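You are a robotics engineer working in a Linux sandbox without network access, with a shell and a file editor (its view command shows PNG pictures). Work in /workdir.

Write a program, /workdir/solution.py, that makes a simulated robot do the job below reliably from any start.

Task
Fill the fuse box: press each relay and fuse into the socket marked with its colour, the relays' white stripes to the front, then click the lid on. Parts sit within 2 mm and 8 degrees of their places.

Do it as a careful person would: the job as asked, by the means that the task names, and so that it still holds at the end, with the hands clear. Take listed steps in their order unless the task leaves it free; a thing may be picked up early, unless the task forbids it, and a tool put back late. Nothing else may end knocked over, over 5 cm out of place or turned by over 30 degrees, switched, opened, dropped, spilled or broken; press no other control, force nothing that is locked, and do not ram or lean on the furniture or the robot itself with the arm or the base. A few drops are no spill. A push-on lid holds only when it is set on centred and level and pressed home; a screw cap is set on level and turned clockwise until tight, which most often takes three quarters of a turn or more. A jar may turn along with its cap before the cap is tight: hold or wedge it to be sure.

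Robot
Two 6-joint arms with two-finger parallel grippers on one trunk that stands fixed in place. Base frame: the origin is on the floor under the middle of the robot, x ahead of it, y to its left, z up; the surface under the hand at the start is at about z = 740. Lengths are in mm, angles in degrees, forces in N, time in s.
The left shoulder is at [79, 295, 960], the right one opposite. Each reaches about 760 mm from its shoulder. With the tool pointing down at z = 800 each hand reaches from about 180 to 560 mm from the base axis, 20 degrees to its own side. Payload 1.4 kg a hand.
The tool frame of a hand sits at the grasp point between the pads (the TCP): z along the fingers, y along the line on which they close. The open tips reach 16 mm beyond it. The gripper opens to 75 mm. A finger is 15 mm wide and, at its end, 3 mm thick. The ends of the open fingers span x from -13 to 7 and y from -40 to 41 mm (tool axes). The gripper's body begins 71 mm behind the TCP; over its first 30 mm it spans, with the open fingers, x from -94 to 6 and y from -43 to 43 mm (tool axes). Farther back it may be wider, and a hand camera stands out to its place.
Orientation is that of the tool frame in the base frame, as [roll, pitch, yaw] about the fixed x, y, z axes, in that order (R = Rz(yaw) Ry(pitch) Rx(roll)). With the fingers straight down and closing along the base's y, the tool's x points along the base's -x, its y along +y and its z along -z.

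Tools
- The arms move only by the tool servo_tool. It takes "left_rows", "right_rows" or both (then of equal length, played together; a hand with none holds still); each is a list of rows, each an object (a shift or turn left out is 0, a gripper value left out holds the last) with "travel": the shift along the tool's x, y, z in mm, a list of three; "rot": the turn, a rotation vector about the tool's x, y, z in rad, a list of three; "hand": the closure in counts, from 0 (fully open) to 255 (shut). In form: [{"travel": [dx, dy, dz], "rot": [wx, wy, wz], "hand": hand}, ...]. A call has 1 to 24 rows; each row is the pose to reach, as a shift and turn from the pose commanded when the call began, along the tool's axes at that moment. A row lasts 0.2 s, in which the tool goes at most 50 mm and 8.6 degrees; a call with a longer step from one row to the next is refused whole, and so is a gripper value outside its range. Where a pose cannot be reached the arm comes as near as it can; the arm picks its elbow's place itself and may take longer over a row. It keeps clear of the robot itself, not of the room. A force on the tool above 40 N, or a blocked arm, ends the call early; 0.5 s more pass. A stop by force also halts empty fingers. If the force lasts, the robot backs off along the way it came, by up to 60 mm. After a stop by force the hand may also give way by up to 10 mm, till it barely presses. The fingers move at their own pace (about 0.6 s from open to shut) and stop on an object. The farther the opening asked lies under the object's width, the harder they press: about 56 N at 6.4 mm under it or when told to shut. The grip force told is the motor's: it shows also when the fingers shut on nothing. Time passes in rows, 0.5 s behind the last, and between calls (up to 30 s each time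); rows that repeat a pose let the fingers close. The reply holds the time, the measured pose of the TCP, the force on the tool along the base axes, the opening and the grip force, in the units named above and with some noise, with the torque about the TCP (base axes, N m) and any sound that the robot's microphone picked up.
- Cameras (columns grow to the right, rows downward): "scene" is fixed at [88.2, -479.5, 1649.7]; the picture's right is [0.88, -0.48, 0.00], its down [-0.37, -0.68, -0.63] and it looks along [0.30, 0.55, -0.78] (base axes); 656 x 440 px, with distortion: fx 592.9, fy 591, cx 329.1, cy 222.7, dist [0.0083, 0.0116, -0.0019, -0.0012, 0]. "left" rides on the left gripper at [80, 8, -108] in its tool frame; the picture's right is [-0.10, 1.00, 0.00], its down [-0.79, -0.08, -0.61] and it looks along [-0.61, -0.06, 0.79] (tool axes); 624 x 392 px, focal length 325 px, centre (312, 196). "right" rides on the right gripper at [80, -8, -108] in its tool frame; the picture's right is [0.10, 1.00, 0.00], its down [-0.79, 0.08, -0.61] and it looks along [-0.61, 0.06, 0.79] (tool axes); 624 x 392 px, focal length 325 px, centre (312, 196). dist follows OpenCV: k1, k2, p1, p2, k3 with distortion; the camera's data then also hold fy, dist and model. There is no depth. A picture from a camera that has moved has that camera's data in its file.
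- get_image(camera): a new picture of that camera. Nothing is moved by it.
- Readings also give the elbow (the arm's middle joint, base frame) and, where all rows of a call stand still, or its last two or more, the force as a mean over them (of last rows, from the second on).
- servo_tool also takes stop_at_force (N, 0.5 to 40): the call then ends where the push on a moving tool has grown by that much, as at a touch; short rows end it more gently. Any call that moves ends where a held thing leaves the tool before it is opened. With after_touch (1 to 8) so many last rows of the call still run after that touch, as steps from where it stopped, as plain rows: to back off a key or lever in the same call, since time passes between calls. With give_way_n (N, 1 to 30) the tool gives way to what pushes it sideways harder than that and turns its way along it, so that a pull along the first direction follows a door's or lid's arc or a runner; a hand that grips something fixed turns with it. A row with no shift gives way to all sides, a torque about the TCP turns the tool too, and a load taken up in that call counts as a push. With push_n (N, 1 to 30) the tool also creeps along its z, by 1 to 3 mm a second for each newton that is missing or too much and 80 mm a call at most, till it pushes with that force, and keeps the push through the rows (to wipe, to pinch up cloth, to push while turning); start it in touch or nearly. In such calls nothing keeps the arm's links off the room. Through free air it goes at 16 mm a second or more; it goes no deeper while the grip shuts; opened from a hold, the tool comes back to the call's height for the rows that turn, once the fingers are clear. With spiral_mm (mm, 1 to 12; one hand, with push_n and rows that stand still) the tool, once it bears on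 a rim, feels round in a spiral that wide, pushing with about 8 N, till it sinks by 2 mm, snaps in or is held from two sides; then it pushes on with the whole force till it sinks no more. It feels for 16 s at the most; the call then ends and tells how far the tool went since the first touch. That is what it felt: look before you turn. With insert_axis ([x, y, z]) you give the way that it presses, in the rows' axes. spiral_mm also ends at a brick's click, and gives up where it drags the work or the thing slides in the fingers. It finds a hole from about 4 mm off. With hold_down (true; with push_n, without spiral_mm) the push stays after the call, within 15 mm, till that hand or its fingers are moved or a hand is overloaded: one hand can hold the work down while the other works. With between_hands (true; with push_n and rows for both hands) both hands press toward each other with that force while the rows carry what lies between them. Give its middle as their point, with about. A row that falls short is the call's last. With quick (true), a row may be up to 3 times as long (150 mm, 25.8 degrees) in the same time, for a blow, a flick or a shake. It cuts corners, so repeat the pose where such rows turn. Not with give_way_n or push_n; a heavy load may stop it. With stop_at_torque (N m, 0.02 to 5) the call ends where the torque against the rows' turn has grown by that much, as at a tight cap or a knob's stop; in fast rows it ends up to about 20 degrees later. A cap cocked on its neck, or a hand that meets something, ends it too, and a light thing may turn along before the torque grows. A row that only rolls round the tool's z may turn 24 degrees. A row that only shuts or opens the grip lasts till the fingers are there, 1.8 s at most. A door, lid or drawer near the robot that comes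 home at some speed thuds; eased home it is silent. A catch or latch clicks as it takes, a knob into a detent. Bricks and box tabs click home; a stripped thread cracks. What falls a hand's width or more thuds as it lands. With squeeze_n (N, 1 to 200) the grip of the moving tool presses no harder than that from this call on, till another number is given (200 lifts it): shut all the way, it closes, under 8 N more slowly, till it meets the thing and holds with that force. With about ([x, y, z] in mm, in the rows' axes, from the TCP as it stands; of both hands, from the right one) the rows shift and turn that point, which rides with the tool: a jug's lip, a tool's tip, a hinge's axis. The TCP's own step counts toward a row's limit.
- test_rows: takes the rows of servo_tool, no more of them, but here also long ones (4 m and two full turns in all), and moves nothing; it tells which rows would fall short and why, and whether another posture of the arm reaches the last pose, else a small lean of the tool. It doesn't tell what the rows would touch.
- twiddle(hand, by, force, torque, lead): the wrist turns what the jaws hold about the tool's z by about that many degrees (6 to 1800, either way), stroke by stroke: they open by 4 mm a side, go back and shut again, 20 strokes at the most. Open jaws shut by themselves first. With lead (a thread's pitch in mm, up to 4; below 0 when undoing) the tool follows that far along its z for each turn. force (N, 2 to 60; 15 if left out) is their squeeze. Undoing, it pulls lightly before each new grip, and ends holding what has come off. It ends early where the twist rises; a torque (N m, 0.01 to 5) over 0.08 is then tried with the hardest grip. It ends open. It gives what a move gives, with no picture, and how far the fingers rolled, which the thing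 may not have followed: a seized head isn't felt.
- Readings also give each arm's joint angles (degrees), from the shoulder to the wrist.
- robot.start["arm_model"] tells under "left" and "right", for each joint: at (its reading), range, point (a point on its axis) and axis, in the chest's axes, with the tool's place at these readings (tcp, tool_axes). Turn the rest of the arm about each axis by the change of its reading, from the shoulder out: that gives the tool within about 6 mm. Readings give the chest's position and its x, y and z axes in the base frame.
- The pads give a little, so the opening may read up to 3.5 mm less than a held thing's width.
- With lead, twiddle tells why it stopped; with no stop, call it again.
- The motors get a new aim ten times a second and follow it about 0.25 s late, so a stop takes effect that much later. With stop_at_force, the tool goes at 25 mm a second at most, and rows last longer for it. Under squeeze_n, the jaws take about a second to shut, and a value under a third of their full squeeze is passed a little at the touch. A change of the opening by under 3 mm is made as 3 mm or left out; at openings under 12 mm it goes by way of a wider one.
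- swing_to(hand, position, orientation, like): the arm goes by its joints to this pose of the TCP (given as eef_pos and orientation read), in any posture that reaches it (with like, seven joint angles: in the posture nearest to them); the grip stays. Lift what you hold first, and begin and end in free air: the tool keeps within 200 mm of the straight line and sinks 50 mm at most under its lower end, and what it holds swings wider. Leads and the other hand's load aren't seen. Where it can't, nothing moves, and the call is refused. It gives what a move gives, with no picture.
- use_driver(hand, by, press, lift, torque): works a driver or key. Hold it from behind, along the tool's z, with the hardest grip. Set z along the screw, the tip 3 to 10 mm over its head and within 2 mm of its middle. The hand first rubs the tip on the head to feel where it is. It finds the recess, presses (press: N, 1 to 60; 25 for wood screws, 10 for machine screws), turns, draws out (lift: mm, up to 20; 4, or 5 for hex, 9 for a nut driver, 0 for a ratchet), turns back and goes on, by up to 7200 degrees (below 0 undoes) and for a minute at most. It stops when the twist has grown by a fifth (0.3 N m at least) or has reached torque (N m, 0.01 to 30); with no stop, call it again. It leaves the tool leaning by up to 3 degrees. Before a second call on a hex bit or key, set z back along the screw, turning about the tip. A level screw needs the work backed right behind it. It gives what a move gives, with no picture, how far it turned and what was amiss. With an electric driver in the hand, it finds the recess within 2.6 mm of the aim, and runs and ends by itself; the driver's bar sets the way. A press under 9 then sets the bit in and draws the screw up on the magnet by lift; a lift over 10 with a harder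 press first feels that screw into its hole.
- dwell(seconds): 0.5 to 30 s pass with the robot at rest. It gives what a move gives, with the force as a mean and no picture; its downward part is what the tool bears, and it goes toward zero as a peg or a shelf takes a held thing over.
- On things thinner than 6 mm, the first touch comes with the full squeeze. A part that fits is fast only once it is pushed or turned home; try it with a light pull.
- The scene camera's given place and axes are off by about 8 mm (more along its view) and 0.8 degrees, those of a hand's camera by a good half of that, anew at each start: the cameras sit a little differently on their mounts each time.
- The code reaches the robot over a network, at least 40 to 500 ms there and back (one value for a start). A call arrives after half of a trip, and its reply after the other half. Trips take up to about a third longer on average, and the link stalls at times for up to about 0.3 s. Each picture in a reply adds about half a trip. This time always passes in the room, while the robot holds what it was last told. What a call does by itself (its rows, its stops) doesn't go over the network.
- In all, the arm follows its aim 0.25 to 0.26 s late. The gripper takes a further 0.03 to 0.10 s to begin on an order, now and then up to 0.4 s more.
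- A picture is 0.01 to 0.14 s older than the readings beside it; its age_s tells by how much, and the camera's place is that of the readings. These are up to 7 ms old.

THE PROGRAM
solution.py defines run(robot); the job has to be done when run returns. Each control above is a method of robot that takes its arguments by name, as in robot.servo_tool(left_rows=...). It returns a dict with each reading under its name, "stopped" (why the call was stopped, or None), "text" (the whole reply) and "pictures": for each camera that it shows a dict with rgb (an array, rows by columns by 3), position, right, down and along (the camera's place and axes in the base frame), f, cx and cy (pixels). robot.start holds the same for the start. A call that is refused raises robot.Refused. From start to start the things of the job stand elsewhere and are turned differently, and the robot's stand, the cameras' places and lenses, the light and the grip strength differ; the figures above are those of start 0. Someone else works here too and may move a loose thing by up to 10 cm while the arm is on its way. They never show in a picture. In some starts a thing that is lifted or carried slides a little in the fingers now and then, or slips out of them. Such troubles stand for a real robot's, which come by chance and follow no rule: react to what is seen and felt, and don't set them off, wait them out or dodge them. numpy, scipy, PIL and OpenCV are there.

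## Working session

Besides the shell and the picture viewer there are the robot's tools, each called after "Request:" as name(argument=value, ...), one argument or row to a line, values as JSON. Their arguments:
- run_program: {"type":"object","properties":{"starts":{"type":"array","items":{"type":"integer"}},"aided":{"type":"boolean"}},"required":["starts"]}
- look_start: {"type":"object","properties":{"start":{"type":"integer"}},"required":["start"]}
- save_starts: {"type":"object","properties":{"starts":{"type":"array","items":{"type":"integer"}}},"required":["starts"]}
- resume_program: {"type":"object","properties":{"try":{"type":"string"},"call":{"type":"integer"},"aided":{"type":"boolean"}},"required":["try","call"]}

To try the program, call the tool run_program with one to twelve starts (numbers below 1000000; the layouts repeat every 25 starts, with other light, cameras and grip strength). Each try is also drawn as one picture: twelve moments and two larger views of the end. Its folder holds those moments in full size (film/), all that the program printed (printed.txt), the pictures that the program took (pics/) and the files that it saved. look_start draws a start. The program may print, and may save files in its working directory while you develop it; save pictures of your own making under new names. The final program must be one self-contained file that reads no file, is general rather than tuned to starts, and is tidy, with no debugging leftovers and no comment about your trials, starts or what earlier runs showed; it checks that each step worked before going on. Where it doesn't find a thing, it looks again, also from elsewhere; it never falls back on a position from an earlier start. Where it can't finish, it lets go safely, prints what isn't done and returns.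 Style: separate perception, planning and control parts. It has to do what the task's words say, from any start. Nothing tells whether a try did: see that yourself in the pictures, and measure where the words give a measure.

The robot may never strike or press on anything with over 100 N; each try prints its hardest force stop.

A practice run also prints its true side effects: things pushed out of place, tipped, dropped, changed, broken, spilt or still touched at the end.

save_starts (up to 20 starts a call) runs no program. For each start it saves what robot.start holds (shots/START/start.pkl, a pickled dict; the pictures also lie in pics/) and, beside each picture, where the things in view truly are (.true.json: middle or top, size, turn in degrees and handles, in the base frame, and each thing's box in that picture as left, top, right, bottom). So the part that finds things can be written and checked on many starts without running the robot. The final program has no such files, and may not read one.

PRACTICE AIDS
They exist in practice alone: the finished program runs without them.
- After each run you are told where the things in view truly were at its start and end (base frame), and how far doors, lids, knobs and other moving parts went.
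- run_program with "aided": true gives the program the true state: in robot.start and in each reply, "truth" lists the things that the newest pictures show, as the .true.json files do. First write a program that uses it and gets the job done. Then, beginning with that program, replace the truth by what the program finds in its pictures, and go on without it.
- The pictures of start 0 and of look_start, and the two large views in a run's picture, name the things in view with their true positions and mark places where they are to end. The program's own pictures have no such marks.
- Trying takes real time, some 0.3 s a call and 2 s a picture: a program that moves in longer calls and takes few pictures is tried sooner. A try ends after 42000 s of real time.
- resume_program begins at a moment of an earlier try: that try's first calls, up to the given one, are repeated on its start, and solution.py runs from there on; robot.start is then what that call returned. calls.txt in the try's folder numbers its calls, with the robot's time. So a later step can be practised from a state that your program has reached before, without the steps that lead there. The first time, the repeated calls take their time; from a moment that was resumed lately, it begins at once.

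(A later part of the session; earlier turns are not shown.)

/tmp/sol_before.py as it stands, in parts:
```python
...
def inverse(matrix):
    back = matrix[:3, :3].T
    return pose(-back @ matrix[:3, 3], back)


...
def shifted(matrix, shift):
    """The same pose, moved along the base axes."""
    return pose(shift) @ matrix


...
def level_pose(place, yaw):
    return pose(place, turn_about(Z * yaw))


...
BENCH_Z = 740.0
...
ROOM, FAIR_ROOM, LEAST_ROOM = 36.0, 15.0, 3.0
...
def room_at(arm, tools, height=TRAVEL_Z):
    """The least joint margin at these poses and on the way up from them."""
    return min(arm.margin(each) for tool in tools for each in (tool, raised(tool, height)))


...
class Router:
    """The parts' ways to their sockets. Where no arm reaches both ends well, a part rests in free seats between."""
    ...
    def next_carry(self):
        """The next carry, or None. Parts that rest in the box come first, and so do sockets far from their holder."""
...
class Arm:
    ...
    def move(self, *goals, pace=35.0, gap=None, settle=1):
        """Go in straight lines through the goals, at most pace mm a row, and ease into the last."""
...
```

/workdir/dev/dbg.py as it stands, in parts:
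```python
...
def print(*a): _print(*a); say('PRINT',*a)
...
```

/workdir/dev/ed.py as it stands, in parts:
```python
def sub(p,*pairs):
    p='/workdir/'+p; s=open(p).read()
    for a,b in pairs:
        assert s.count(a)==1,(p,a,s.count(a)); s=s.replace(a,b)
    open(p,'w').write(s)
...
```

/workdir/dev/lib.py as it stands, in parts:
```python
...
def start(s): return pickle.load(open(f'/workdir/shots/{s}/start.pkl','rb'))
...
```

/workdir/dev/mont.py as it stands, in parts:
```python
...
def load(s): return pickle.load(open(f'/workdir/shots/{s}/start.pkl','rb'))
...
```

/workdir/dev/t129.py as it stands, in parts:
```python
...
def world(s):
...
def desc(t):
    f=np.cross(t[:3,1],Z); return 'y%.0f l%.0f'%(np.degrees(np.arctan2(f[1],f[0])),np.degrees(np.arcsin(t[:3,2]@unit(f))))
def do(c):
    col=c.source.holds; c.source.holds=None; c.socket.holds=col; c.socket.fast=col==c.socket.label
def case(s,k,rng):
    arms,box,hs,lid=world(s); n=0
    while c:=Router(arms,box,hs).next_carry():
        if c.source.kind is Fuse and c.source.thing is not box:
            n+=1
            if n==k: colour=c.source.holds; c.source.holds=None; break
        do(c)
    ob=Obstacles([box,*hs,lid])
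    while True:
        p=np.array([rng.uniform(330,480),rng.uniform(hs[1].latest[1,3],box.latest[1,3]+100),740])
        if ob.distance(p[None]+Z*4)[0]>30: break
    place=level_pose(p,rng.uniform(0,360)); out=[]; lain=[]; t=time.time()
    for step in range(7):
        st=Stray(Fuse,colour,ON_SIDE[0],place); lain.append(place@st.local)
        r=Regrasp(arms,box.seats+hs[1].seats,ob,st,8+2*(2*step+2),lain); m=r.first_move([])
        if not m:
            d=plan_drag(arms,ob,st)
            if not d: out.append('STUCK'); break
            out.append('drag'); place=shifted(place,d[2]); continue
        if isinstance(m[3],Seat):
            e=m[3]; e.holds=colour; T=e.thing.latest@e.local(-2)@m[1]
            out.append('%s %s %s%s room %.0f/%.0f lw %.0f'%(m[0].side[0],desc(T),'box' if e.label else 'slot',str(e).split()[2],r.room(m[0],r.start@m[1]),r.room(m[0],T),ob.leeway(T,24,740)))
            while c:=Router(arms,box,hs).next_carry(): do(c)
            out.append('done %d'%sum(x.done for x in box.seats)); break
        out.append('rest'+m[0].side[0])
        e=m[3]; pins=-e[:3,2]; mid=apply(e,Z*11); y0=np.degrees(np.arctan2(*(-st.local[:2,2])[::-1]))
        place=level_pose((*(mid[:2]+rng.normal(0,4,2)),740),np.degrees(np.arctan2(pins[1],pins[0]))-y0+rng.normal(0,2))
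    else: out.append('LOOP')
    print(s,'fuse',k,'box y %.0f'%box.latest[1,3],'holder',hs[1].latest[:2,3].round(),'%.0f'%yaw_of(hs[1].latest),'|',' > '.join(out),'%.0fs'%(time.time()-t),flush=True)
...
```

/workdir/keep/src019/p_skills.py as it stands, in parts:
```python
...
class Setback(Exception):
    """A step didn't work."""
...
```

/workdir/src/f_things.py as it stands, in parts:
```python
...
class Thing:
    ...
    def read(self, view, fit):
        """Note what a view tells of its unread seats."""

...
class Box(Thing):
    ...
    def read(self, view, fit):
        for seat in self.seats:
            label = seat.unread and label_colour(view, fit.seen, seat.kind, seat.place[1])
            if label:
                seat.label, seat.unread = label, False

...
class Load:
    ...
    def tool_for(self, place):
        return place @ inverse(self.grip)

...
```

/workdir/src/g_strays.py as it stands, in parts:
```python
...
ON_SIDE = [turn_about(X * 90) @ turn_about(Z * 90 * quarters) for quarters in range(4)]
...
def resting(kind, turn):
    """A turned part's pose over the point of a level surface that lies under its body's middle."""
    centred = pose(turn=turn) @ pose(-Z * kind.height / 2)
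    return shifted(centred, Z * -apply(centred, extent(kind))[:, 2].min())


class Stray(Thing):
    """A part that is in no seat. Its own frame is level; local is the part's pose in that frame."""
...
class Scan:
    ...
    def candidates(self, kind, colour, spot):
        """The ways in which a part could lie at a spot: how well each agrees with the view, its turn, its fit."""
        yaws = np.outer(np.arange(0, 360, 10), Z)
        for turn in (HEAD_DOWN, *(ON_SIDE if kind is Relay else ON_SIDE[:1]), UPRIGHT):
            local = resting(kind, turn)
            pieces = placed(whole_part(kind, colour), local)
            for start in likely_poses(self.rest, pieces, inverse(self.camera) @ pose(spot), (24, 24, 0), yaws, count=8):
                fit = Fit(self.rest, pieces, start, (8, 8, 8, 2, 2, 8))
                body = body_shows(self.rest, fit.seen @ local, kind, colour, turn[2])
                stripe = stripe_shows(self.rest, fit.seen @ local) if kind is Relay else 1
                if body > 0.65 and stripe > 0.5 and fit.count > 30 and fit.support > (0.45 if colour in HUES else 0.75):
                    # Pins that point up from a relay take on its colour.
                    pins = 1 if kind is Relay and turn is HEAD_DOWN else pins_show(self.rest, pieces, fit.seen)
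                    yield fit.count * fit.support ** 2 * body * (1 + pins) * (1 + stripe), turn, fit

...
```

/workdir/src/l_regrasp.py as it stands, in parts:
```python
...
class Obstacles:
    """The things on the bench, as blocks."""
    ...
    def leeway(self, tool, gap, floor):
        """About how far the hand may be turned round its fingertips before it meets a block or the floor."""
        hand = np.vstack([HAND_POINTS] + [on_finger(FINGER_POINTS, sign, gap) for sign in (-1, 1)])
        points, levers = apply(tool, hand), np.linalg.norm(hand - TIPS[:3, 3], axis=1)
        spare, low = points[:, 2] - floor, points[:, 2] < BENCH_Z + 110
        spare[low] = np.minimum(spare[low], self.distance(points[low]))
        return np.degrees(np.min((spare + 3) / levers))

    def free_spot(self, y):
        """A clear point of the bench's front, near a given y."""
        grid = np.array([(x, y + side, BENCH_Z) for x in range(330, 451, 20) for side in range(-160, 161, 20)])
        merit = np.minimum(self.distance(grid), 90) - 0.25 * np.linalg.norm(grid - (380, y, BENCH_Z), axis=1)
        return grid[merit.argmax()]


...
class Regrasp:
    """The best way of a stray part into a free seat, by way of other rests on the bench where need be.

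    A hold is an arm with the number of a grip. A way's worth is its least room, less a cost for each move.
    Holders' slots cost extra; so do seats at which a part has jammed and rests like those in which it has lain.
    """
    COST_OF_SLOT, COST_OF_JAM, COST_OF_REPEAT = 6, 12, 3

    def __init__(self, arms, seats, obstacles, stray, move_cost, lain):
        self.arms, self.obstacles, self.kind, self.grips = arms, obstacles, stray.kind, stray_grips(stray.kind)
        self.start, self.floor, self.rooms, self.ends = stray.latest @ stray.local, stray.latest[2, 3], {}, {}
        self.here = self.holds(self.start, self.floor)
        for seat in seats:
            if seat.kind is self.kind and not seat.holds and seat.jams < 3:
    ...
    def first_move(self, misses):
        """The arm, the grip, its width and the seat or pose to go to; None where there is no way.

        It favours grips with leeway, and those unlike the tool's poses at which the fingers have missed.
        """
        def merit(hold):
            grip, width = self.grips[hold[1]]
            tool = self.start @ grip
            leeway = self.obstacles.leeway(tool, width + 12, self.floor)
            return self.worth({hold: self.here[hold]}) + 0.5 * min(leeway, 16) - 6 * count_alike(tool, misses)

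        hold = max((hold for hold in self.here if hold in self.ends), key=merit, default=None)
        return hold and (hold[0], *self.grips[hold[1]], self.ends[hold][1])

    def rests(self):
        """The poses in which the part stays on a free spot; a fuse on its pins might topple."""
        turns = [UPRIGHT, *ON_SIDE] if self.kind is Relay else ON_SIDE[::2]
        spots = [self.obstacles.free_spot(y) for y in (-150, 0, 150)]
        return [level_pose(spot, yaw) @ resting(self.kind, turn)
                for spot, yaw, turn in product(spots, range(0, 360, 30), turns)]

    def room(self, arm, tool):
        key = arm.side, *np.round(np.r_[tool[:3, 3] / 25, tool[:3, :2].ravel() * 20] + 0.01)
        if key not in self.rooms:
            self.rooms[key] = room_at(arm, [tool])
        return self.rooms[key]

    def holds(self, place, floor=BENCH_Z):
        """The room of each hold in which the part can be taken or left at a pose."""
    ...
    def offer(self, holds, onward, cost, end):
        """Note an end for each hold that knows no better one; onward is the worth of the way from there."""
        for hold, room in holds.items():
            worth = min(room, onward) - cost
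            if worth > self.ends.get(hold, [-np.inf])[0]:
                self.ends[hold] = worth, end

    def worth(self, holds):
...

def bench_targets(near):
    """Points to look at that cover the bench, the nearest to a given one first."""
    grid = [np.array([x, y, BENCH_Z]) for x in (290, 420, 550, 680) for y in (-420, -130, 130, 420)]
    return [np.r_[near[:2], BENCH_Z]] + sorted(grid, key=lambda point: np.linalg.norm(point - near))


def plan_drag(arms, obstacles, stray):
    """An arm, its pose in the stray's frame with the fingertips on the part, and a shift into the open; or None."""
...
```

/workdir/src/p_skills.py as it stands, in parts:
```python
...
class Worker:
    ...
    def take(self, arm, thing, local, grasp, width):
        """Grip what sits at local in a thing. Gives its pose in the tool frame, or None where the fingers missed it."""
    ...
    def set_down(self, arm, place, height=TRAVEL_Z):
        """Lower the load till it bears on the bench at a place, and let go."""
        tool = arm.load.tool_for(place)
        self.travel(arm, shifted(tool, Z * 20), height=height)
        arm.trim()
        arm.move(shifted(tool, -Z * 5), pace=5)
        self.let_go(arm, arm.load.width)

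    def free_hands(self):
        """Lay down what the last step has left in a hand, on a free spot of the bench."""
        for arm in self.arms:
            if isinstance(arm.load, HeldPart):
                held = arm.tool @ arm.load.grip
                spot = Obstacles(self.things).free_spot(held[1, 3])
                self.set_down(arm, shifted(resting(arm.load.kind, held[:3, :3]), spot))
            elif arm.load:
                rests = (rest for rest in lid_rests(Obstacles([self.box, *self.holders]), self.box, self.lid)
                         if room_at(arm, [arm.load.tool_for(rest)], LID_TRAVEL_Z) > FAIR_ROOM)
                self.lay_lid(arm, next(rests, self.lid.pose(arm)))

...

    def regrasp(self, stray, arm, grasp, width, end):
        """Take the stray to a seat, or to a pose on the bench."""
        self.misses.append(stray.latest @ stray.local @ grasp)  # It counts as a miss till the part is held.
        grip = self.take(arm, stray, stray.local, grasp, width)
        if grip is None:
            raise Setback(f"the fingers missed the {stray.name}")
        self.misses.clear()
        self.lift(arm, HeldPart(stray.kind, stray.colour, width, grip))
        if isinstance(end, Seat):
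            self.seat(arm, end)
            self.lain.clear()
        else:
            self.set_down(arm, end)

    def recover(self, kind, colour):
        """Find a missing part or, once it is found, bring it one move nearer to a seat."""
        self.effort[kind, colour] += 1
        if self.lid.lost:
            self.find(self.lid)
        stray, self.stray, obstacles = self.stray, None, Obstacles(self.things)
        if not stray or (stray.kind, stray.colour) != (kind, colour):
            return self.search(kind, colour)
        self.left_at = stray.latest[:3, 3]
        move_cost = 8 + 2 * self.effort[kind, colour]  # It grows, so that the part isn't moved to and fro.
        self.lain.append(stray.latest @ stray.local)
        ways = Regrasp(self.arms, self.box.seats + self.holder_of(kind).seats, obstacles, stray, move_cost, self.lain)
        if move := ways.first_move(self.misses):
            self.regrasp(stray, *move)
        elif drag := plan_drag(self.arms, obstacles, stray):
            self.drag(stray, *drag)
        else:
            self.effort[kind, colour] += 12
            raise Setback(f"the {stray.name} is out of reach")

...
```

```bash
cd /workdir && cat src/f_things.py; sed -n 60,186p src/b_shapes.py
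```

```text
# ======================================================================================
# Perception: what stands where
# ======================================================================================

ALL_TURNS = np.arange(-49, 50, 7)


class Seat:
    """A socket or a holder's slot.

    label is the colour that a socket asks for, holds that of the part in it, rise how far that part is above home.
    An unread socket's label, or an unread slot's part, has yet to be looked at. jams counts failed insertions.
    """

    def __init__(self, thing, kind, place):
        self.thing, self.kind, self.place = thing, kind, place
        self.label, self.holds, self.rise, self.fast = None, None, 0.0, False
        self.unread, self.jams = True, 0

    def __str__(self):
        number = [seat for seat in self.thing.seats if seat.kind is self.kind].index(self) + 1
        return f"{self.kind.name} place {number} of the {self.thing.name}"

    @property
    def done(self):
        return self.fast and self.holds == self.label

    @property
    def free(self):
        return not self.holds and not self.jams

    def takes(self, source):
        """Whether the part in another seat, or loose in this one, is to end here."""
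        wanted = source.kind is self.kind and source.holds == self.label and not source.done and self.jams < 4
        return wanted and (source is self if source.holds == source.label else not self.holds)

    def local(self, rise=None):
        return pose((*self.place, self.rise if rise is None else rise))

    def pose(self, arm, rise=None):
        return self.thing.pose(arm) @ self.local(rise)

    def fit_part(self, view, fit, colour):
        """The fit of a part that stands in it, at whatever rise, given its thing's fit."""
        pieces, freedom = self.kind.pieces(colour), (0.6, 0.6, 2, 1.5, 1.5, 1.5)
        return best_of(Fit(view, pieces, fit.seen @ self.local(rise), freedom, (5, 3, 2)) for rise in (0, 4, 8, 12))


class Thing:
    """Something that stands level. Each arm keeps its own sighting: the pose, and its sag at that time.

    While it is lost, its latest pose tells no more than where to look first.
    """

    def __init__(self, name, look_first):
        self.name, self.latest, self.height = name, look_first, look_first[2, 3]
        self.seats, self.sightings, self.lost = [], {}, True

    def body(self):
        raise NotImplementedError

    @property
    def known(self):
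        return not any(seat.unread for seat in self.seats)

    def read(self, view, fit):
        """Note what a view tells of its unread seats."""

    def labels_like(self, colour):
        """Its labels that have about this hue."""
        return [label_mark(seat.kind, seat.place[1]) for seat in self.seats
                if seat.label in HUES and abs(HUES[seat.label] - HUES[colour]) < 40]

    def odd_pixels(self, view, fit):
        """Where its top doesn't look as it should."""
        return np.zeros_like(view.covered)

    def parts(self, without=None):
        return [piece for seat in self.seats if seat.holds and seat is not without
                for piece in placed(seat.kind.pieces(seat.holds), seat.local())]

    def pieces(self, without=None):
        return self.body() + self.parts(without)

    def pose(self, arm):
        return self.sightings[arm.side][0] if arm.side in self.sightings else self.latest

    def keep(self, arm, place):
        """Keep an arm's sighting; the other arm's is void if the thing has moved."""
        if np.linalg.norm((place - self.pose(arm))[:3, 3]) > 35:
            self.sightings.clear()
        self.latest, self.lost = place, False
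        self.sightings[arm.side] = place, arm.sag.copy()

    def attend(self, arm):
        """Give the arm the sag that goes with its sighting."""
        if arm.side in self.sightings:
            arm.sag = self.sightings[arm.side][1].copy()

    def fit(self, arm, view, span=130.0, without=None):
        """Its fit in a view, at its last pose or else within span of that; None where it doesn't show."""
        pieces, guess = self.pieces(without), self.pose(arm)
        fit = align(view, pieces, inverse(arm.camera) @ guess, (14, 14, 14), (8, 8, 8, 2, 2, 2))
        if span and (fit.support < 0.85 or arm.side not in self.sightings):
            fit = best_of(filter(None, [fit, locate(view, arm.camera, pieces, guess, span, ALL_TURNS - yaw_of(guess))]))
        place = arm.camera @ fit.seen
        plausible = abs(place[2, 3] - self.height) < 30 and place[2, 2] > np.cos(np.radians(9))
        return fit if plausible and fit.count > 60 and self.matches(fit) else None

    def matches(self, fit):
        return fit.support > 0.65

    def sight(self, arm, view, **options):
        """Fit it in a view and keep the result; where it doesn't show, that arm's sighting is void."""
        fit = self.fit(arm, view, **options)
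        if fit:
            arm.level_by(fit.seen)
            self.keep(arm, arm.camera @ fit.seen)
        else:
            self.lost = True
            self.sightings.pop(arm.side, None)
        return fit


class Box(Thing):
    def __init__(self):
        super().__init__("fuse box", pose((520, 40, BENCH_Z + BOX_HEIGHT)))
        self.seats = [Seat(self, kind, place) for kind in (Relay, Fuse) for place in SOCKETS[kind]]

    def body(self):
        return box_pieces()

    def matches(self, fit):
        """Through the lid its print is faint; the more edge points are found, the smaller a share is needed."""
        return fit.support > 0.65 - min(fit.count, 700) / 5000

    def read(self, view, fit):
        for seat in self.seats:
            label = seat.unread and label_colour(view, fit.seen, seat.kind, seat.place[1])
            if label:
                seat.label, seat.unread = label, False

    def odd_pixels(self, view, fit):
        """Where most of the print is hidden."""
        odd, printed = np.zeros_like(view.covered), fit.edges.owner < len(self.body())
        points, hidden = fit.edges.points[printed], ~fit.found[printed]
        near = np.linalg.norm(points[:, None] - points, axis=2) < 14
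        for point in apply(fit.seen, points[hidden & (near @ (hidden - 0.55) > 1)]):
            cv2.circle(odd, np.round(view.pixels(point)).astype(int).tolist(), int(8 * view.focal[0] / point[2]), 1, -1)
        return odd


class Holder(Thing):
    def __init__(self, kind):
        super().__init__(kind.name + " holder", pose((440, 280 if kind is Relay else -230, BENCH_Z + HOLDER_HEIGHT)))
        self.kind, self.seats = kind, [Seat(self, kind, place) for place in HOLDER_SLOTS[kind]]
        for seat in self.seats:
            seat.holds = "some " + kind.name

    def body(self):
        return holder_pieces(self.kind)

    def matches(self, fit):
        """A fallen part may hide those in the slots; a smaller share is enough where most of its own edges show."""
        own = fit.found[fit.edges.owner == 0]
        return fit.support > (0.52 if own.sum() > max(0.75 * len(own), 60) else 0.65)

    def read(self, view, fit):
        grey = top_brightness(view, fit.seen, self.pieces())
        for seat in self.seats:
            colour = part_colour(view, fit.seen @ seat.local(0), self.kind, grey) if grey and seat.unread else None
            if colour is not None:
                seat.holds, seat.rise, seat.unread = colour or None, 0.0, False

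    def odd_pixels(self, view, fit):
        """Where it is much brighter or darker than most of its top."""
        top, grey = np.zeros_like(view.covered), top_brightness(view, fit.seen, self.pieces())
        if grey:
            outline = view.pixels(apply(fit.seen, self.body()[0].corners(-2)[[1, 3, 7, 5]]))
            cv2.fillConvexPoly(top, np.round(outline).astype(np.int32), 1)
            share = brightness(view.rgb) / grey
            top &= (share > 1.2) | (share < 0.65)
        return top


class Lid(Thing):
    def __init__(self):
        super().__init__("lid", pose((590, 330, BENCH_Z + LID_HEIGHT)))
        self.height += (LID_HOME[2, 3] + BOX_HEIGHT - LID_HEIGHT) / 2  # It may rest on the bench or on the box.
        self.fast = False

    def body(self):
        return lid_pieces()

    def matches(self, fit):
        """Its clear edges may be faint; the better the handle shows, the fewer of them are needed."""
        handle = fit.found[fit.edges.owner == 1]
        return fit.support > 0.65 - (handle.sum() / 350 if handle.sum() > 0.85 * len(handle) else 0)


class Load:
    """What a hand holds. grip is its pose in the tool frame; it may slide down and turn about the closing line."""
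    SLIDES = [pose(Z * slide, turn_about(Y * turn)) for slide in (0, -4, 4, -8, 8, -12) for turn in (0, -7, 7)]

    def __init__(self, name, pieces, width, grip):
        axis = np.abs(grip[1, :3]).argmax()
        squared = turn_about(np.degrees(np.cross(grip[:3, axis] * np.sign(grip[1, axis]), Y))) @ grip[:3, :3]
        up = squared[:, 2 if axis < 2 else 0]
        self.first = self.grip = pose(grip[:3, 3] * (1, axis == 2, 1), squared)
        self.pivot = inverse(self.grip) @ pose(turn=np.c_[np.cross(Y, up), Y, up])
        self.name, self.pieces, self.width = name, placed(pieces, inverse(self.pivot)), width
        self.tracked = False

    def opaque(self):
        """Corners of what it hides, in its own frame."""
        raise NotImplementedError

    def track(self, arm, view):
        """Find it between the fingers and mask it in the view. Seen from straight above, a slide wouldn't show."""
        cover_hand(view, arm.mount, self.width + 1, pads=False)
        guess = inverse(arm.mount) @ self.first @ self.pivot
        fit = max((Fit(view, self.pieces, guess, (1.2, 1, 4, 1, 3.5, 1), (5, 3, 2, 2), slide) for slide in self.SLIDES),
                  key=lambda fit: fit.count * fit.support - fit.strain)
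        if fit.support > 0.55 and unit(inverse(guess)[:3, 3])[2] < 0.9:
            self.grip, self.tracked = arm.mount @ fit.seen @ inverse(self.pivot), True
        cover_hand(view, arm.mount, arm.gap)
        view.cover(apply(inverse(arm.mount) @ self.grip, self.opaque()))
        return fit

    def tool_for(self, place):
        return place @ inverse(self.grip)

    def too_far_turned(self, arm, place):
        """Whether it has turned in the fingers so far that the arm hardly gets it to a pose any more."""
        return arm.margin(self.tool_for(place)) < min(arm.margin(place @ inverse(self.first)) - 8, 10)


class HeldPart(Load):
    def __init__(self, kind, colour, width, grip):
        super().__init__(f"{colour} {kind.name}", kind.pieces(colour, close=True), width, grip)
        self.kind, self.colour = kind, colour

    def opaque(self):
        corners = apply(self.pivot, self.pieces[0].corners())
        return np.r_[corners, corners * (0.8, 0.8, 1) - Z * self.kind.pins]

    @property
    def clearance(self):
        """How far the fingertips are above its origin."""
        return apply(inverse(self.grip), FINGER_OUTLINE[3:5])[:, 2].min()


class HeldLid(Load):
    def __init__(self, grip):
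        super().__init__("lid", lid_pieces(), HANDLE[1], grip)

    def opaque(self):
        return apply(self.pivot, self.pieces[1].corners())


                out[[a, b]] = signs
                if not any(seen) or (all(seen) and not self.creases) or out[2] * self.joined > 0:
                    continue
                reach = np.eye(3)[along] * core[along]
                ends = apply(self.pose, [out * core - reach, out * core + reach])
                contrast = ANY_CONTRAST if all(seen) else contrast_of(self.colour)
                yield ends, self.pose[:3, :3] @ out, self.radius, contrast, self.weight

    def hides(self, eye, points, margin):
        """Which points lie behind this block, grown by the margin."""
        back = inverse(self.pose)
        start = apply(back, eye)
        ray = apply(back, points) - start + 1e-9
        low, high = (-self.half - margin - start) / ray, (self.half + margin - start) / ray
        enter, leave = np.minimum(low, high).max(1), np.maximum(low, high).min(1)
        return (enter < leave) & (leave > 0) & (enter < 1 - (2 * margin + 2) / np.linalg.norm(ray, axis=1))


class Mark:
    """A printed rectangle on a face; sides names its clean edges: front, rear, left, right."""

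    def __init__(self, place, size, colour, sides="frlr", weight=1.0):
        self.pose = pose(place)
        self.half = np.array([size[0], size[1], 0.0]) / 2
        self.colour, self.sides, self.weight = colour, sides, weight

    def faces(self, eye):
        if apply(inverse(self.pose), eye)[2] > 0:
            yield apply(self.pose, CORNER_SIGNS[[0, 2, 6, 4]] * self.half), np.array(PAINT[self.colour])

    def lines(self, eye):
        if unit(apply(inverse(self.pose), eye))[2] < 0.1:
            return
        for flag, out, along in zip(self.sides, (-X, X, Y, -Y), (Y, Y, X, X)):
            if flag != "-":
                ends = apply(self.pose, [(out - along) * self.half, (out + along) * self.half])
                yield ends, self.pose[:3, :3] @ out, 0.0, BRIGHTER, self.weight


def placed(pieces, where):
    """Fresh pieces of a part, moved to their place in a larger shape."""
    for piece in pieces:
        piece.pose = where @ piece.pose
    return pieces


class Relay:
    """A kind of part. Its origin is the middle of its body's underside; its pins reach below that.

    pieces gives its shape, as it shows from close by or from afar.
    """
    name, colours = "relay", ("black", "grey", "purple")
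    length, width, height, pins = 28.0, 28.0, 26.0, 12.0
    blades = [(-8, 0, 6.3, 0.8), (0, 8.4, 6.3, 0.8), (0, -8.4, 6.3, 0.8), (8.5, 0, 0.8, 6.3)]

    @staticmethod
    def pieces(colour, close=False):
        return [Block((0, 0, 13), (27.8, 27.8, 26), colour, radius=1.5),
                Mark((-9.7, 0, 26), (5.35, 22.4), "white"),
                Mark((5, 0, 26), (12, 17), "print" if colour == "grey" else "socket", sides="----")]


class Fuse:
    """The other kind of part."""
    name, colours = "fuse", ("yellow", "green", "orange", "red", "blue")
    length, width, height, pins = 30.0, 9.0, 22.0, 12.0
    blades = [(-8, 0, 8, 0.8), (8, 0, 8, 0.8)]

    @staticmethod
    def pieces(colour, close=False):
        return [Block((0, 0, 9.25), (28.4, 8.1, 18.5), colour, radius=0.5, joined=1),
                Block((0, 0, 20.1), (29.9, 9.2, 3.2), "some fuse", 0.5, creases=close, joined=0 if close else -1)]


def whole_part(kind, colour):
    """A part with its pins, which show only while it is in no seat."""
    pieces = kind.pieces(colour)
    if kind is Fuse:
        pieces[1].colour = colour
    return pieces + [Block((x, y, -kind.pins / 2), (*size, kind.pins), "pin", joined=1, weight=0.5)
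                     for x, y, *size in kind.blades]


HOLDER_HEIGHT = 20.0
HOLDER_SIZE = {Relay: (104, 160), Fuse: (106, 170)}
HOLDER_SLOTS = {Relay: [(-29, 58), (-29, 0), (-29, -58), (29, 29), (29, -29)],
                Fuse: [(x, y) for x in (-29, 29) for y in (69, 23, -23, -69)]}
BOX_HEIGHT = 36.0
SOCKETS = {Relay: [(31.5, 100.0 - 50 * i) for i in range(5)],
           Fuse: [(-22.55, 30.48 * (3.5 - i)) for i in range(8)]}
LABEL_X = {Relay: 4.4, Fuse: -44.7}


def holder_pieces(kind):
    """A holder's origin is the middle of its top."""
    return [Block((0, 0, -HOLDER_HEIGHT / 2), (*HOLDER_SIZE[kind], HOLDER_HEIGHT), "holder", creases=True)]


def label_mark(kind, y):
    if kind is Relay:
        return Mark((LABEL_X[Relay], y, 0), (10.9, 40.6), "print", sides="f-lr", weight=0.5)
    return Mark((LABEL_X[Fuse], y, 0), (10.4, 24.5), "some fuse")


def box_pieces():
    """The box's origin is the middle of its printed top."""
    pieces = [Block((-1, 0, -BOX_HEIGHT / 2), (116, 254, BOX_HEIGHT), "box", weight=0),
              Block((-1, 0, 2 - BOX_HEIGHT), (30, 306, 4), "box", weight=0)]
    for x, y in SOCKETS[Fuse]:
        pieces += [Mark((x, y, 0), (31.3, 11.5), "socket", sides="-rlr"), label_mark(Fuse, y)]
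    for x, y in SOCKETS[Relay]:
        pieces += [Mark((x, y, 0), (30.6, 30.6), "socket", sides="-rlr"),
                   Mark((14.1, y, 0), (4.2, 22.5), "white"), label_mark(Relay, y)]
    return pieces


LID_HEIGHT = 45.0
LID_HOME = pose((-1, 0, 35.8))
HANDLE = np.array([15.5, 66.0, 21.7])


def lid_pieces():
    """The lid's origin is the middle of its clear top, under the handle."""
    return [Block((0, 0, -LID_HEIGHT / 2), (125.3, 266, LID_HEIGHT), "clear", radius=2.0, weight=0.5),
            Block((0, 0, HANDLE[2] / 2), HANDLE, "handle", radius=2.0)]
```

```bash
cd /workdir/dev && cat > t136.py <<'EOF'
from t129 import *
def setup(s,k):
    arms,box,hs,lid=world(s); n=0
    while c:=Router(arms,box,hs).next_carry():
        if c.source.kind is Fuse and c.source.thing is not box:
            n+=1
            if n==k: colour=c.source.holds; c.source.holds=None; break
        do(c)
    return arms,box,hs,lid,colour
if __name__=='__main__':
  for s,k in ((0,8),(0,3),(14,8)):
    arms,box,hs,lid,colour=setup(s,k)
    ob=Obstacles([box,*hs,lid])
    place=level_pose((390,-20,740),40)
    st=Stray(Fuse,colour,ON_SIDE[0],place)
    t=time.time()
    r=Regrasp(arms,box.seats+hs[1].seats,ob,st,12,[place@st.local])
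    print(s,k,'box',box.latest[:3,3].round(),'holder',hs[1].latest[:3,3].round(),'t %.1f'%(time.time()-t))
    print(' here',[(a.side[0],n,desc(r.start@r.grips[n][0]),round(v)) for (a,n),v in r.here.items()])
    print(' ends',[(a.side[0],n,round(v[0]),str(v[1]) if isinstance(v[1],Seat) else 'rest') for (a,n),v in r.ends.items()])
    print(' move',r.first_move([]) is not None)
EOF
python t136.py
```

```text
0 8 box [520. 138. 776.] holder [ 509. -182.  760.] t 14.8
 here [('r', 79, 'y130 l-37', 18), ('r', 80, 'y130 l-30', 22), ('r', 81, 'y130 l-22', 24), ('r', 82, 'y130 l-15', 26), ('r', 83, 'y130 l-7', 28), ('r', 84, 'y130 l-0', 28), ('r', 85, 'y130 l7', 28), ('r', 86, 'y130 l15', 27), ('r', 87, 'y130 l22', 24), ('r', 88, 'y130 l30', 20), ('r', 89, 'y130 l37', 16), ('r', 152, 'y-50 l-30', 22), ('r', 153, 'y-50 l-22', 25), ('r', 154, 'y-50 l-15', 27), ('r', 155, 'y-50 l-7', 28), ('l', 156, 'y-50 l0', 12), ('r', 156, 'y-50 l0', 28), ('l', 157, 'y-50 l7', 28), ('r', 157, 'y-50 l7', 28), ('l', 158, 'y-50 l15', 42), ('r', 158, 'y-50 l15', 27), ('l', 159, 'y-50 l22', 56), ('r', 159, 'y-50 l22', 24), ('l', 160, 'y-50 l30', 67), ('r', 160, 'y-50 l30', 20), ('l', 161, 'y-50 l37', 57), ('r', 161, 'y-50 l37', 15), ('l', 162, 'y-50 l45', 49), ('r', 162, 'y-50 l45', 10)]
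 ends [('l', 1, 15, 'fuse place 7 of the fuse box'), ('l', 2, 32, 'fuse place 7 of the fuse box'), ('l', 3, 36, 'fuse place 7 of the fuse box'), ('l', 4, 36, 'fuse place 7 of the fuse box'), ('r', 4, 36, 'fuse place 7 of the fuse box'), ('l', 5, 36, 'fuse place 7 of the fuse box'), ('r', 5, 36, 'fuse place 7 of the fuse box'), ('l', 6, 36, 'fuse place 7 of the fuse box'), ('r', 6, 36, 'fuse place 7 of the fuse box'), ('l', 48, 4, 'fuse place 7 of the fuse box'), ('r', 52, 30, 'fuse place 1 of the fuse holder'), ('r', 53, 36, 'fuse place 7 of the fuse box'), ('r', 54, 36, 'fuse place 7 of the fuse box'), ('l', 94, 9, 'fuse place 7 of the fuse box'), ('l', 95, 6, 'fuse place 7 of the fuse box'), ('l', 145, 14, 'fuse place 7 of the fuse box'), ('l', 146, 23, 'fuse place 7 of the fuse box'), ('l', 147, 31, 'fuse place 7 of the fuse box'), ('l', 148, 36, 'fuse place 7 of the fuse box'), ('l', 149, 36, 'fuse place 7 of the fuse box'), ('r', 0, 16, 'fuse place 4 of the fuse holder'), ('r', 1, 29, 'fuse place 4 of the fuse holder'), ('r', 2, 30, 'fuse place 1 of the fuse holder'), ('r', 3, 30, 'fuse place 1 of the fuse holder'), ('r', 48, 23, 'fuse place 4 of the fuse holder'), ('r', 49, 24, 'fuse place 4 of the fuse holder'), ('r', 50, 25, 'fuse place 2 of the fuse holder'), ('r', 51, 29, 'fuse place 1 of the fuse holder'), ('r', 94, 19, 'fuse place 4 of the fuse holder'), ('r', 95, 21, 'fuse place 4 of the fuse holder'), ('r', 144, 22, 'fuse place 4 of the fuse holder'), ('r', 145, 19, 'fuse place 4 of the fuse holder'), ('r', 146, 16, 'fuse place 4 of the fuse holder'), ('r', 187, 27, 'fuse place 3 of the fuse holder'), ('r', 188, 28, 'fuse place 3 of the fuse holder'), ('r', 189, 25, 'fuse place 3 of the fuse holder'), ('r', 190, 25, 'fuse place 4 of the fuse holder'), ('r',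 191, 25, 'fuse place 4 of the fuse holder'), ('r', 93, 16, 'fuse place 4 of the fuse holder'), ('r', 147, 12, 'fuse place 4 of the fuse holder'), ('l', 150, 29, 'fuse place 2 of the fuse holder'), ('r', 186, 27, 'fuse place 2 of the fuse holder'), ('r', 47, 1, 'fuse place 4 of the fuse holder'), ('r', 92, 12, 'fuse place 4 of the fuse holder'), ('r', 148, 8, 'fuse place 4 of the fuse holder'), ('r', 91, 7, 'fuse place 4 of the fuse holder'), ('r', 149, 3, 'fuse place 4 of the fuse holder'), ('r', 150, -3, 'fuse place 4 of the fuse holder'), ('r', 55, 15, 'rest'), ('r', 56, 15, 'rest'), ('r', 57, 15, 'rest'), ('r', 58, 12, 'rest'), ('r', 59, 9, 'rest'), ('r', 60, 6, 'rest'), ('r', 61, 3, 'rest'), ('l', 63, 15, 'rest'), ('l', 64, 15, 'rest'), ('l', 65, 15, 'rest'), ('l', 66, 15, 'rest'), ('r', 175, 3, 'rest'), ('r', 176, 3, 'rest'), ('r', 177, 9, 'rest'), ('r', 178, 15, 'rest'), ('r', 179, 15, 'rest'), ('r', 180, 15, 'rest'), ('r', 181, 15, 'rest'), ('r', 182, 15, 'rest'), ('r', 183, 15, 'rest'), ('r', 184, 15, 'rest'), ('r', 185, 15, 'rest'), ('r', 62, 3, 'rest'), ('r', 63, 3, 'rest'), ('r', 64, 3, 'rest'), ('r', 65, 3, 'rest'), ('r', 66, 3, 'rest'), ('l', 175, 15, 'rest'), ('l', 176, 12, 'rest'), ('l', 55, 15, 'rest'), ('l', 56, 15, 'rest'), ('l', 57, 15, 'rest'), ('l', 58, 15, 'rest'), ('l', 59, 15, 'rest'), ('l', 184, 15, 'rest'), ('l', 185, 15, 'rest'), ('l', 186, 15, 'rest'), ('l', 183, 15, 'rest'), ('l', 177, 15, 'rest'), ('l', 178, 15, 'rest'), ('l', 179, 15, 'rest'), ('l', 60, 15, 'rest'), ('l', 61, 15, 'rest'), ('l', 62, 15, 'rest'), ('l', 180, 15, 'rest'), ('l', 181, 15, 'rest'), ('l', 182, 15, 'rest')]
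 move False
0 3 box [520. 138. 776.] holder [ 509. -182.  760.] t 14.4
 here [('r', 79, 'y130 l-37', 18), ('r', 80, 'y130 l-30', 22), ('r', 81, 'y130 l-22', 24), ('r', 82, 'y130 l-15', 26), ('r', 83, 'y130 l-7', 28), ('r', 84, 'y130 l-0', 28), ('r', 85, 'y130 l7', 28), ('r', 86, 'y130 l15', 27), ('r', 87, 'y130 l22', 24), ('r', 88, 'y130 l30', 20), ('r', 89, 'y130 l37', 16), ('r', 152, 'y-50 l-30', 22), ('r', 153, 'y-50 l-22', 25), ('r', 154, 'y-50 l-15', 27), ('r', 155, 'y-50 l-7', 28), ('l', 156, 'y-50 l0', 12), ('r', 156, 'y-50 l0', 28), ('l', 157, 'y-50 l7', 28), ('r', 157, 'y-50 l7', 28), ('l', 158, 'y-50 l15', 42), ('r', 158, 'y-50 l15', 27), ('l', 159, 'y-50 l22', 56), ('r', 159, 'y-50 l22', 24), ('l', 160, 'y-50 l30', 67), ('r', 160, 'y-50 l30', 20), ('l', 161, 'y-50 l37', 57), ('r', 161, 'y-50 l37', 15), ('l', 162, 'y-50 l45', 49), ('r', 162, 'y-50 l45', 10)]
 ends [('l', 0, 14, 'fuse place 3 of the fuse box'), ('l', 1, 30, 'fuse place 3 of the fuse box'), ('l', 2, 36, 'fuse place 3 of the fuse box'), ('l', 3, 36, 'fuse place 3 of the fuse box'), ('l', 4, 36, 'fuse place 3 of the fuse box'), ('l', 5, 36, 'fuse place 3 of the fuse box'), ('l', 6, 36, 'fuse place 3 of the fuse box'), ('l', 48, 19, 'fuse place 3 of the fuse box'), ('l', 49, 15, 'fuse place 3 of the fuse box'), ('l', 50, 12, 'fuse place 3 of the fuse box'), ('l', 51, 8, 'fuse place 3 of the fuse box'), ('l', 52, 4, 'fuse place 3 of the fuse box'), ('l', 94, 24, 'fuse place 3 of the fuse box'), ('l', 95, 22, 'fuse place 3 of the fuse box'), ('l', 144, 22, 'fuse place 3 of the fuse box'), ('l', 145, 26, 'fuse place 3 of the fuse box'), ('l', 146, 29, 'fuse place 3 of the fuse box'), ('l', 147, 32, 'fuse place 5 of the fuse box'), ('l', 148, 36, 'fuse place 6 of the fuse box'), ('l', 149, 36, 'fuse place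 4 of the fuse box'), ('l', 150, 36, 'fuse place 4 of the fuse box'), ('l', 189, 6, 'fuse place 3 of the fuse box'), ('l', 190, 13, 'fuse place 3 of the fuse box'), ('l', 191, 18, 'fuse place 3 of the fuse box'), ('r', 54, 36, 'fuse place 5 of the fuse box'), ('l', 93, 23, 'fuse place 4 of the fuse box'), ('r', 6, 36, 'fuse place 5 of the fuse box'), ('l', 92, 21, 'fuse place 5 of the fuse box'), ('r', 5, 36, 'fuse place 6 of the fuse box'), ('r', 53, 36, 'fuse place 7 of the fuse box'), ('r', 4, 36, 'fuse place 7 of the fuse box'), ('r', 52, 32, 'fuse place 8 of the fuse box'), ('r', 3, 30, 'fuse place 1 of the fuse holder'), ('r', 51, 29, 'fuse place 1 of the fuse holder'), ('l', 91, 8, 'fuse place 8 of the fuse box'), ('r', 0, 7, 'fuse place 1 of the fuse holder'), ('r', 1, 22, 'fuse place 1 of the fuse holder'), ('r', 2, 30, 'fuse place 1 of the fuse holder'), ('r', 48, 14, 'fuse place 1 of the fuse holder'), ('r', 49, 20, 'fuse place 1 of the fuse holder'), ('r', 50, 25, 'fuse place 1 of the fuse holder'), ('r', 94, 6, 'fuse place 8 of the fuse holder'), ('r', 95, 9, 'fuse place 8 of the fuse holder'), ('r', 144, 13, 'fuse place 8 of the fuse holder'), ('r', 145, 12, 'fuse place 8 of the fuse holder'), ('r', 146, 9, 'fuse place 8 of the fuse holder'), ('r', 189, 13, 'fuse place 5 of the fuse holder'), ('r', 190, 14, 'fuse place 8 of the fuse holder'), ('r', 191, 14, 'fuse place 8 of the fuse holder'), ('r', 93, 1, 'fuse place 8 of the fuse holder'), ('r', 147, 6, 'fuse place 8 of the fuse holder'), ('r', 148, 2, 'fuse place 8 of the fuse holder'), ('r', 186, 5, 'fuse place 8 of the fuse holder'), ('r', 187, 9, 'fuse place 8 of the fuse holder'), ('r', 188, 11, 'fuse place 8 of the fuse holder'), ('r', 55, -7, 'rest'), ('r', 56, -7, 'rest'), ('r', 57, -7, 'rest'), ('r',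 58, -7, 'rest'), ('r', 59, -7, 'rest'), ('r', 60, -7, 'rest'), ('r', 61, -7, 'rest'), ('l', 63, -7, 'rest'), ('l', 64, -7, 'rest'), ('l', 65, -7, 'rest'), ('l', 66, -7, 'rest'), ('r', 175, -7, 'rest'), ('r', 176, -7, 'rest'), ('r', 177, -7, 'rest'), ('r', 178, -7, 'rest'), ('r', 179, -7, 'rest'), ('r', 180, -7, 'rest'), ('r', 181, -7, 'rest'), ('r', 182, -7, 'rest'), ('r', 183, -7, 'rest'), ('r', 184, -7, 'rest'), ('r', 185, -7, 'rest'), ('r', 62, -7, 'rest'), ('r', 63, -7, 'rest'), ('r', 64, -7, 'rest'), ('r', 65, -7, 'rest'), ('r', 66, -19, 'rest'), ('l', 175, -7, 'rest'), ('l', 176, -7, 'rest'), ('l', 55, -7, 'rest'), ('l', 56, -7, 'rest'), ('l', 57, -7, 'rest'), ('l', 58, -7, 'rest'), ('l', 59, -7, 'rest'), ('l', 184, -7, 'rest'), ('l', 185, -7, 'rest'), ('l', 186, -7, 'rest'), ('l', 183, -7, 'rest'), ('l', 177, -7, 'rest'), ('l', 178, -7, 'rest'), ('l', 179, -7, 'rest'), ('l', 60, -7, 'rest'), ('l', 61, -7, 'rest'), ('l', 62, -7, 'rest'), ('l', 180, -7, 'rest'), ('l', 181, -7, 'rest'), ('l', 182, -7, 'rest')]
 move False
14 8 box [520. -24. 776.] holder [ 517. -374.  760.] t 14.1
 here [('r', 79, 'y130 l-37', 18), ('r', 80, 'y130 l-30', 21), ('r', 81, 'y130 l-22', 24), ('r', 82, 'y130 l-15', 26), ('r', 83, 'y130 l-7', 27), ('r', 84, 'y130 l-0', 28), ('r', 85, 'y130 l7', 28), ('r', 86, 'y130 l15', 27), ('r', 87, 'y130 l22', 24), ('r', 154, 'y-50 l-15', 27), ('r', 155, 'y-50 l-7', 28), ('l', 156, 'y-50 l0', 12), ('r', 156, 'y-50 l0', 28), ('l', 157, 'y-50 l7', 28), ('r', 157, 'y-50 l7', 28), ('l', 158, 'y-50 l15', 42), ('r', 158, 'y-50 l15', 27), ('l', 159, 'y-50 l22', 56), ('r', 159, 'y-50 l22', 24), ('l', 160, 'y-50 l30', 67), ('r', 160, 'y-50 l30', 20), ('l', 161, 'y-50 l37', 57), ('r', 161, 'y-50 l37', 15), ('l', 162, 'y-50 l45', 49), ('r', 162, 'y-50 l45', 10)]
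 ends [('r', 0, 16, 'fuse place 4 of the fuse holder'), ('r', 1, 29, 'fuse place 4 of the fuse holder'), ('r', 2, 36, 'fuse place 8 of the fuse box'), ('r', 3, 36, 'fuse place 8 of the fuse box'), ('r', 4, 36, 'fuse place 8 of the fuse box'), ('r', 5, 36, 'fuse place 8 of the fuse box'), ('l', 6, 36, 'fuse place 8 of the fuse box'), ('r', 6, 36, 'fuse place 8 of the fuse box'), ('r', 48, 23, 'fuse place 4 of the fuse holder'), ('r', 49, 24, 'fuse place 4 of the fuse holder'), ('r', 50, 28, 'fuse place 8 of the fuse box'), ('r', 51, 32, 'fuse place 8 of the fuse box'), ('r', 52, 36, 'fuse place 8 of the fuse box'), ('r', 53, 36, 'fuse place 8 of the fuse box'), ('r', 54, 36, 'fuse place 8 of the fuse box'), ('r', 95, 21, 'fuse place 4 of the fuse holder'), ('r', 144, 23, 'fuse place 4 of the fuse holder'), ('r', 145, 20, 'fuse place 4 of the fuse holder'), ('r', 146, 17, 'fuse place 4 of the fuse holder'), ('r', 186, 28, 'fuse place 2 of the fuse holder'), ('r', 187, 26, 'fuse place 3 of the fuse holder'), ('r', 188, 27, 'fuse place 3 of the fuse holder'), ('r', 189, 26, 'fuse place 3 of the fuse holder'), ('r', 190, 24, 'fuse place 4 of the fuse holder'), ('r', 191, 25, 'fuse place 4 of the fuse holder'), ('r', 94, 19, 'fuse place 4 of the fuse holder'), ('r', 93, 16, 'fuse place 4 of the fuse holder'), ('r', 147, 13, 'fuse place 4 of the fuse holder'), ('r', 47, 1, 'fuse place 4 of the fuse holder'), ('r', 91, 8, 'fuse place 4 of the fuse holder'), ('r', 92, 13, 'fuse place 4 of the fuse holder'), ('r', 148, 9, 'fuse place 4 of the fuse holder'), ('r', 149, 4, 'fuse place 4 of the fuse holder'), ('r', 150, -2, 'fuse place 4 of the fuse holder'), ('r', 55, 16, 'rest'), ('r', 56, 16, 'rest'), ('r', 57, 15, 'rest'), ('r', 58, 12, 'rest'), ('r', 59, 9, 'rest'), ('r', 60, 6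, 'rest'), ('r', 61, 4, 'rest'), ('l', 63, 16, 'rest'), ('l', 64, 16, 'rest'), ('l', 65, 16, 'rest'), ('l', 66, 16, 'rest'), ('r', 175, 4, 'rest'), ('r', 176, 4, 'rest'), ('r', 177, 9, 'rest'), ('r', 178, 15, 'rest'), ('r', 179, 16, 'rest'), ('r', 180, 16, 'rest'), ('r', 181, 16, 'rest'), ('r', 182, 16, 'rest'), ('r', 183, 16, 'rest'), ('r', 184, 16, 'rest'), ('r', 185, 16, 'rest'), ('r', 62, 4, 'rest'), ('r', 63, 4, 'rest'), ('r', 64, 4, 'rest'), ('r', 65, 4, 'rest'), ('r', 66, 4, 'rest'), ('l', 57, 16, 'rest'), ('l', 58, 16, 'rest'), ('l', 59, 16, 'rest'), ('l', 184, 16, 'rest'), ('l', 183, 16, 'rest'), ('l', 185, 16, 'rest'), ('l', 186, 16, 'rest'), ('l', 177, 16, 'rest'), ('l', 178, 16, 'rest'), ('l', 179, 16, 'rest'), ('l', 60, 16, 'rest'), ('l', 61, 16, 'rest'), ('l', 62, 16, 'rest'), ('l', 175, 10, 'rest'), ('l', 176, 16, 'rest'), ('l', 180, 16, 'rest'), ('l', 181, 16, 'rest'), ('l', 182, 16, 'rest'), ('l', 55, 16, 'rest'), ('l', 56, 16, 'rest')]
 move False
```

```bash
cd /workdir && cat dev/ed.py && python - <<'EOF'
exec(open('dev/ed.py').read())
sub('src/l_regrasp.py',
('''    A hold is an arm with the number of a grip. A way's worth is its least room, less a cost for each move.
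''','''    A hold is an arm with the number of a grip. A way's worth is its least room, less a cost for each move.
    A fuse has no front, so each of its grips has a twin, half a turn round it, that does as well.
'''),
('''        """The arm, the grip, its width and the seat or pose to go to; None where there is no way.
''','''        """The arm, its pose at the part, the grip, its width and the seat or pose to go to; None without a way.
'''),
('''        return hold and (hold[0], *self.grips[hold[1]], self.ends[hold][1])
''','''        if hold is None:
            return None
        _, number, end = self.ends[hold]
        return hold[0], self.start @ self.grips[hold[1]][0], *self.grips[number], end
'''),
('''else ON_SIDE[::2]
''','''else ON_SIDE[:1]
'''),
('''        for hold, room in holds.items():
            worth = min(room, onward) - cost
            if worth > self.ends.get(hold, [-np.inf])[0]:
                self.ends[hold] = worth, end
''','''        for (arm, number), room in holds.items():
            worth, twin = min(room, onward) - cost, (number + len(self.grips) // 2) % len(self.grips)
            for hold in [(arm, number)] + [(arm, twin)] * (self.kind is Fuse):
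                if worth > self.ends.get(hold, [-np.inf])[0]:
                    self.ends[hold] = worth, number, end
'''),
('''def bench_targets(near):''','''def plan_rest(arm, obstacles):
    """The pose on a free spot in which an arm can leave its part, about as that is turned now."""
    def ease(place):
        tool = arm.load.tool_for(place)
        return min(room_at(arm, [tool]), 2 * obstacles.leeway(tool, arm.load.width + 15, BENCH_Z), FAIR_ROOM)

    held = arm.tool @ arm.load.grip
    spots = [obstacles.free_spot(y) for y in (held[1, 3], 0, -150, 150)]
    return max((level_pose(spot, yaw) @ resting(arm.load.kind, held[:3, :3])
                for yaw, spot in product((0, 30, -30, 60, -60, 90, -90), spots)), key=ease)


def bench_targets(near):'''))
sub('src/p_skills.py',
('''                held = arm.tool @ arm.load.grip
                spot = Obstacles(self.things).free_spot(held[1, 3])
                self.set_down(arm, shifted(resting(arm.load.kind, held[:3, :3]), spot))
''','''                self.set_down(arm, plan_rest(arm, Obstacles(self.things)))
'''),
('''    def regrasp(self, stray, arm, grasp, width, end):
        """Take the stray to a seat, or to a pose on the bench."""
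        self.misses.append(stray.latest @ stray.local @ grasp)  # It counts as a miss till the part is held.
        grip = self.take(arm, stray, stray.local, grasp, width)
''','''    def regrasp(self, stray, arm, tool, grasp, width, end):
        """Take the stray to a seat, or to a pose on the bench."""
        self.misses.append(tool)  # It counts as a miss till the part is held.
        grip = self.take(arm, stray, inverse(stray.latest) @ tool @ inverse(grasp), grasp, width)
'''),
('''        elif drag := plan_drag(self.arms, obstacles, stray):
''','''        elif not ways.here and (drag := plan_drag(self.arms, obstacles, stray)):
'''),
('''raise Setback(f"the {stray.name} is out of reach")''','''raise Setback(f"the {stray.name} can't be brought to a seat for now")'''))
sub('dev/t129.py',
('''        if not m:
            d=plan_drag''','''        if m: m=(m[0],m[2],m[3],m[4],m[1])
        if not m and r.here:
            if 'wait' in out: out.append('STUCK'); break
            out.append('wait')
            while c:=Router(arms,box,hs).next_carry(): do(c)
            ob=Obstacles([box,*hs,lid]); continue
        if not m:
            d=plan_drag'''),
("r.room(m[0],r.start@m[1])","r.room(m[0],m[4])"),
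("'%s %s %s%s room","'%s %s>%s %s%s room"),("(m[0].side[0],desc(T)","(m[0].side[0],desc(m[4]),desc(T)"))
EOF
cd dev; (python t129.py 0 3 8 > /tmp/a0.txt &  python t129.py 1 3 8 > /tmp/a1.txt; wait) ; cat /tmp/a0.txt /tmp/a1.txt
```

```text
def sub(p,*pairs):
    p='/workdir/'+p; s=open(p).read()
    for a,b in pairs:
        assert s.count(a)==1,(p,a,s.count(a)); s=s.replace(a,b)
    open(p,'w').write(s)
def cut(p,a,b,new):
    p='/workdir/'+p; s=open(p).read(); assert s.count(a)==1,(a,s.count(a)); i=s.index(a); j=s.index(b,i) if b else len(s)
    open(p,'w').write(s[:i]+new+s[j:])
Still running in the background as job /tmp/bash_jobs.1000/cc0cefd59849 (pid 19247).
```

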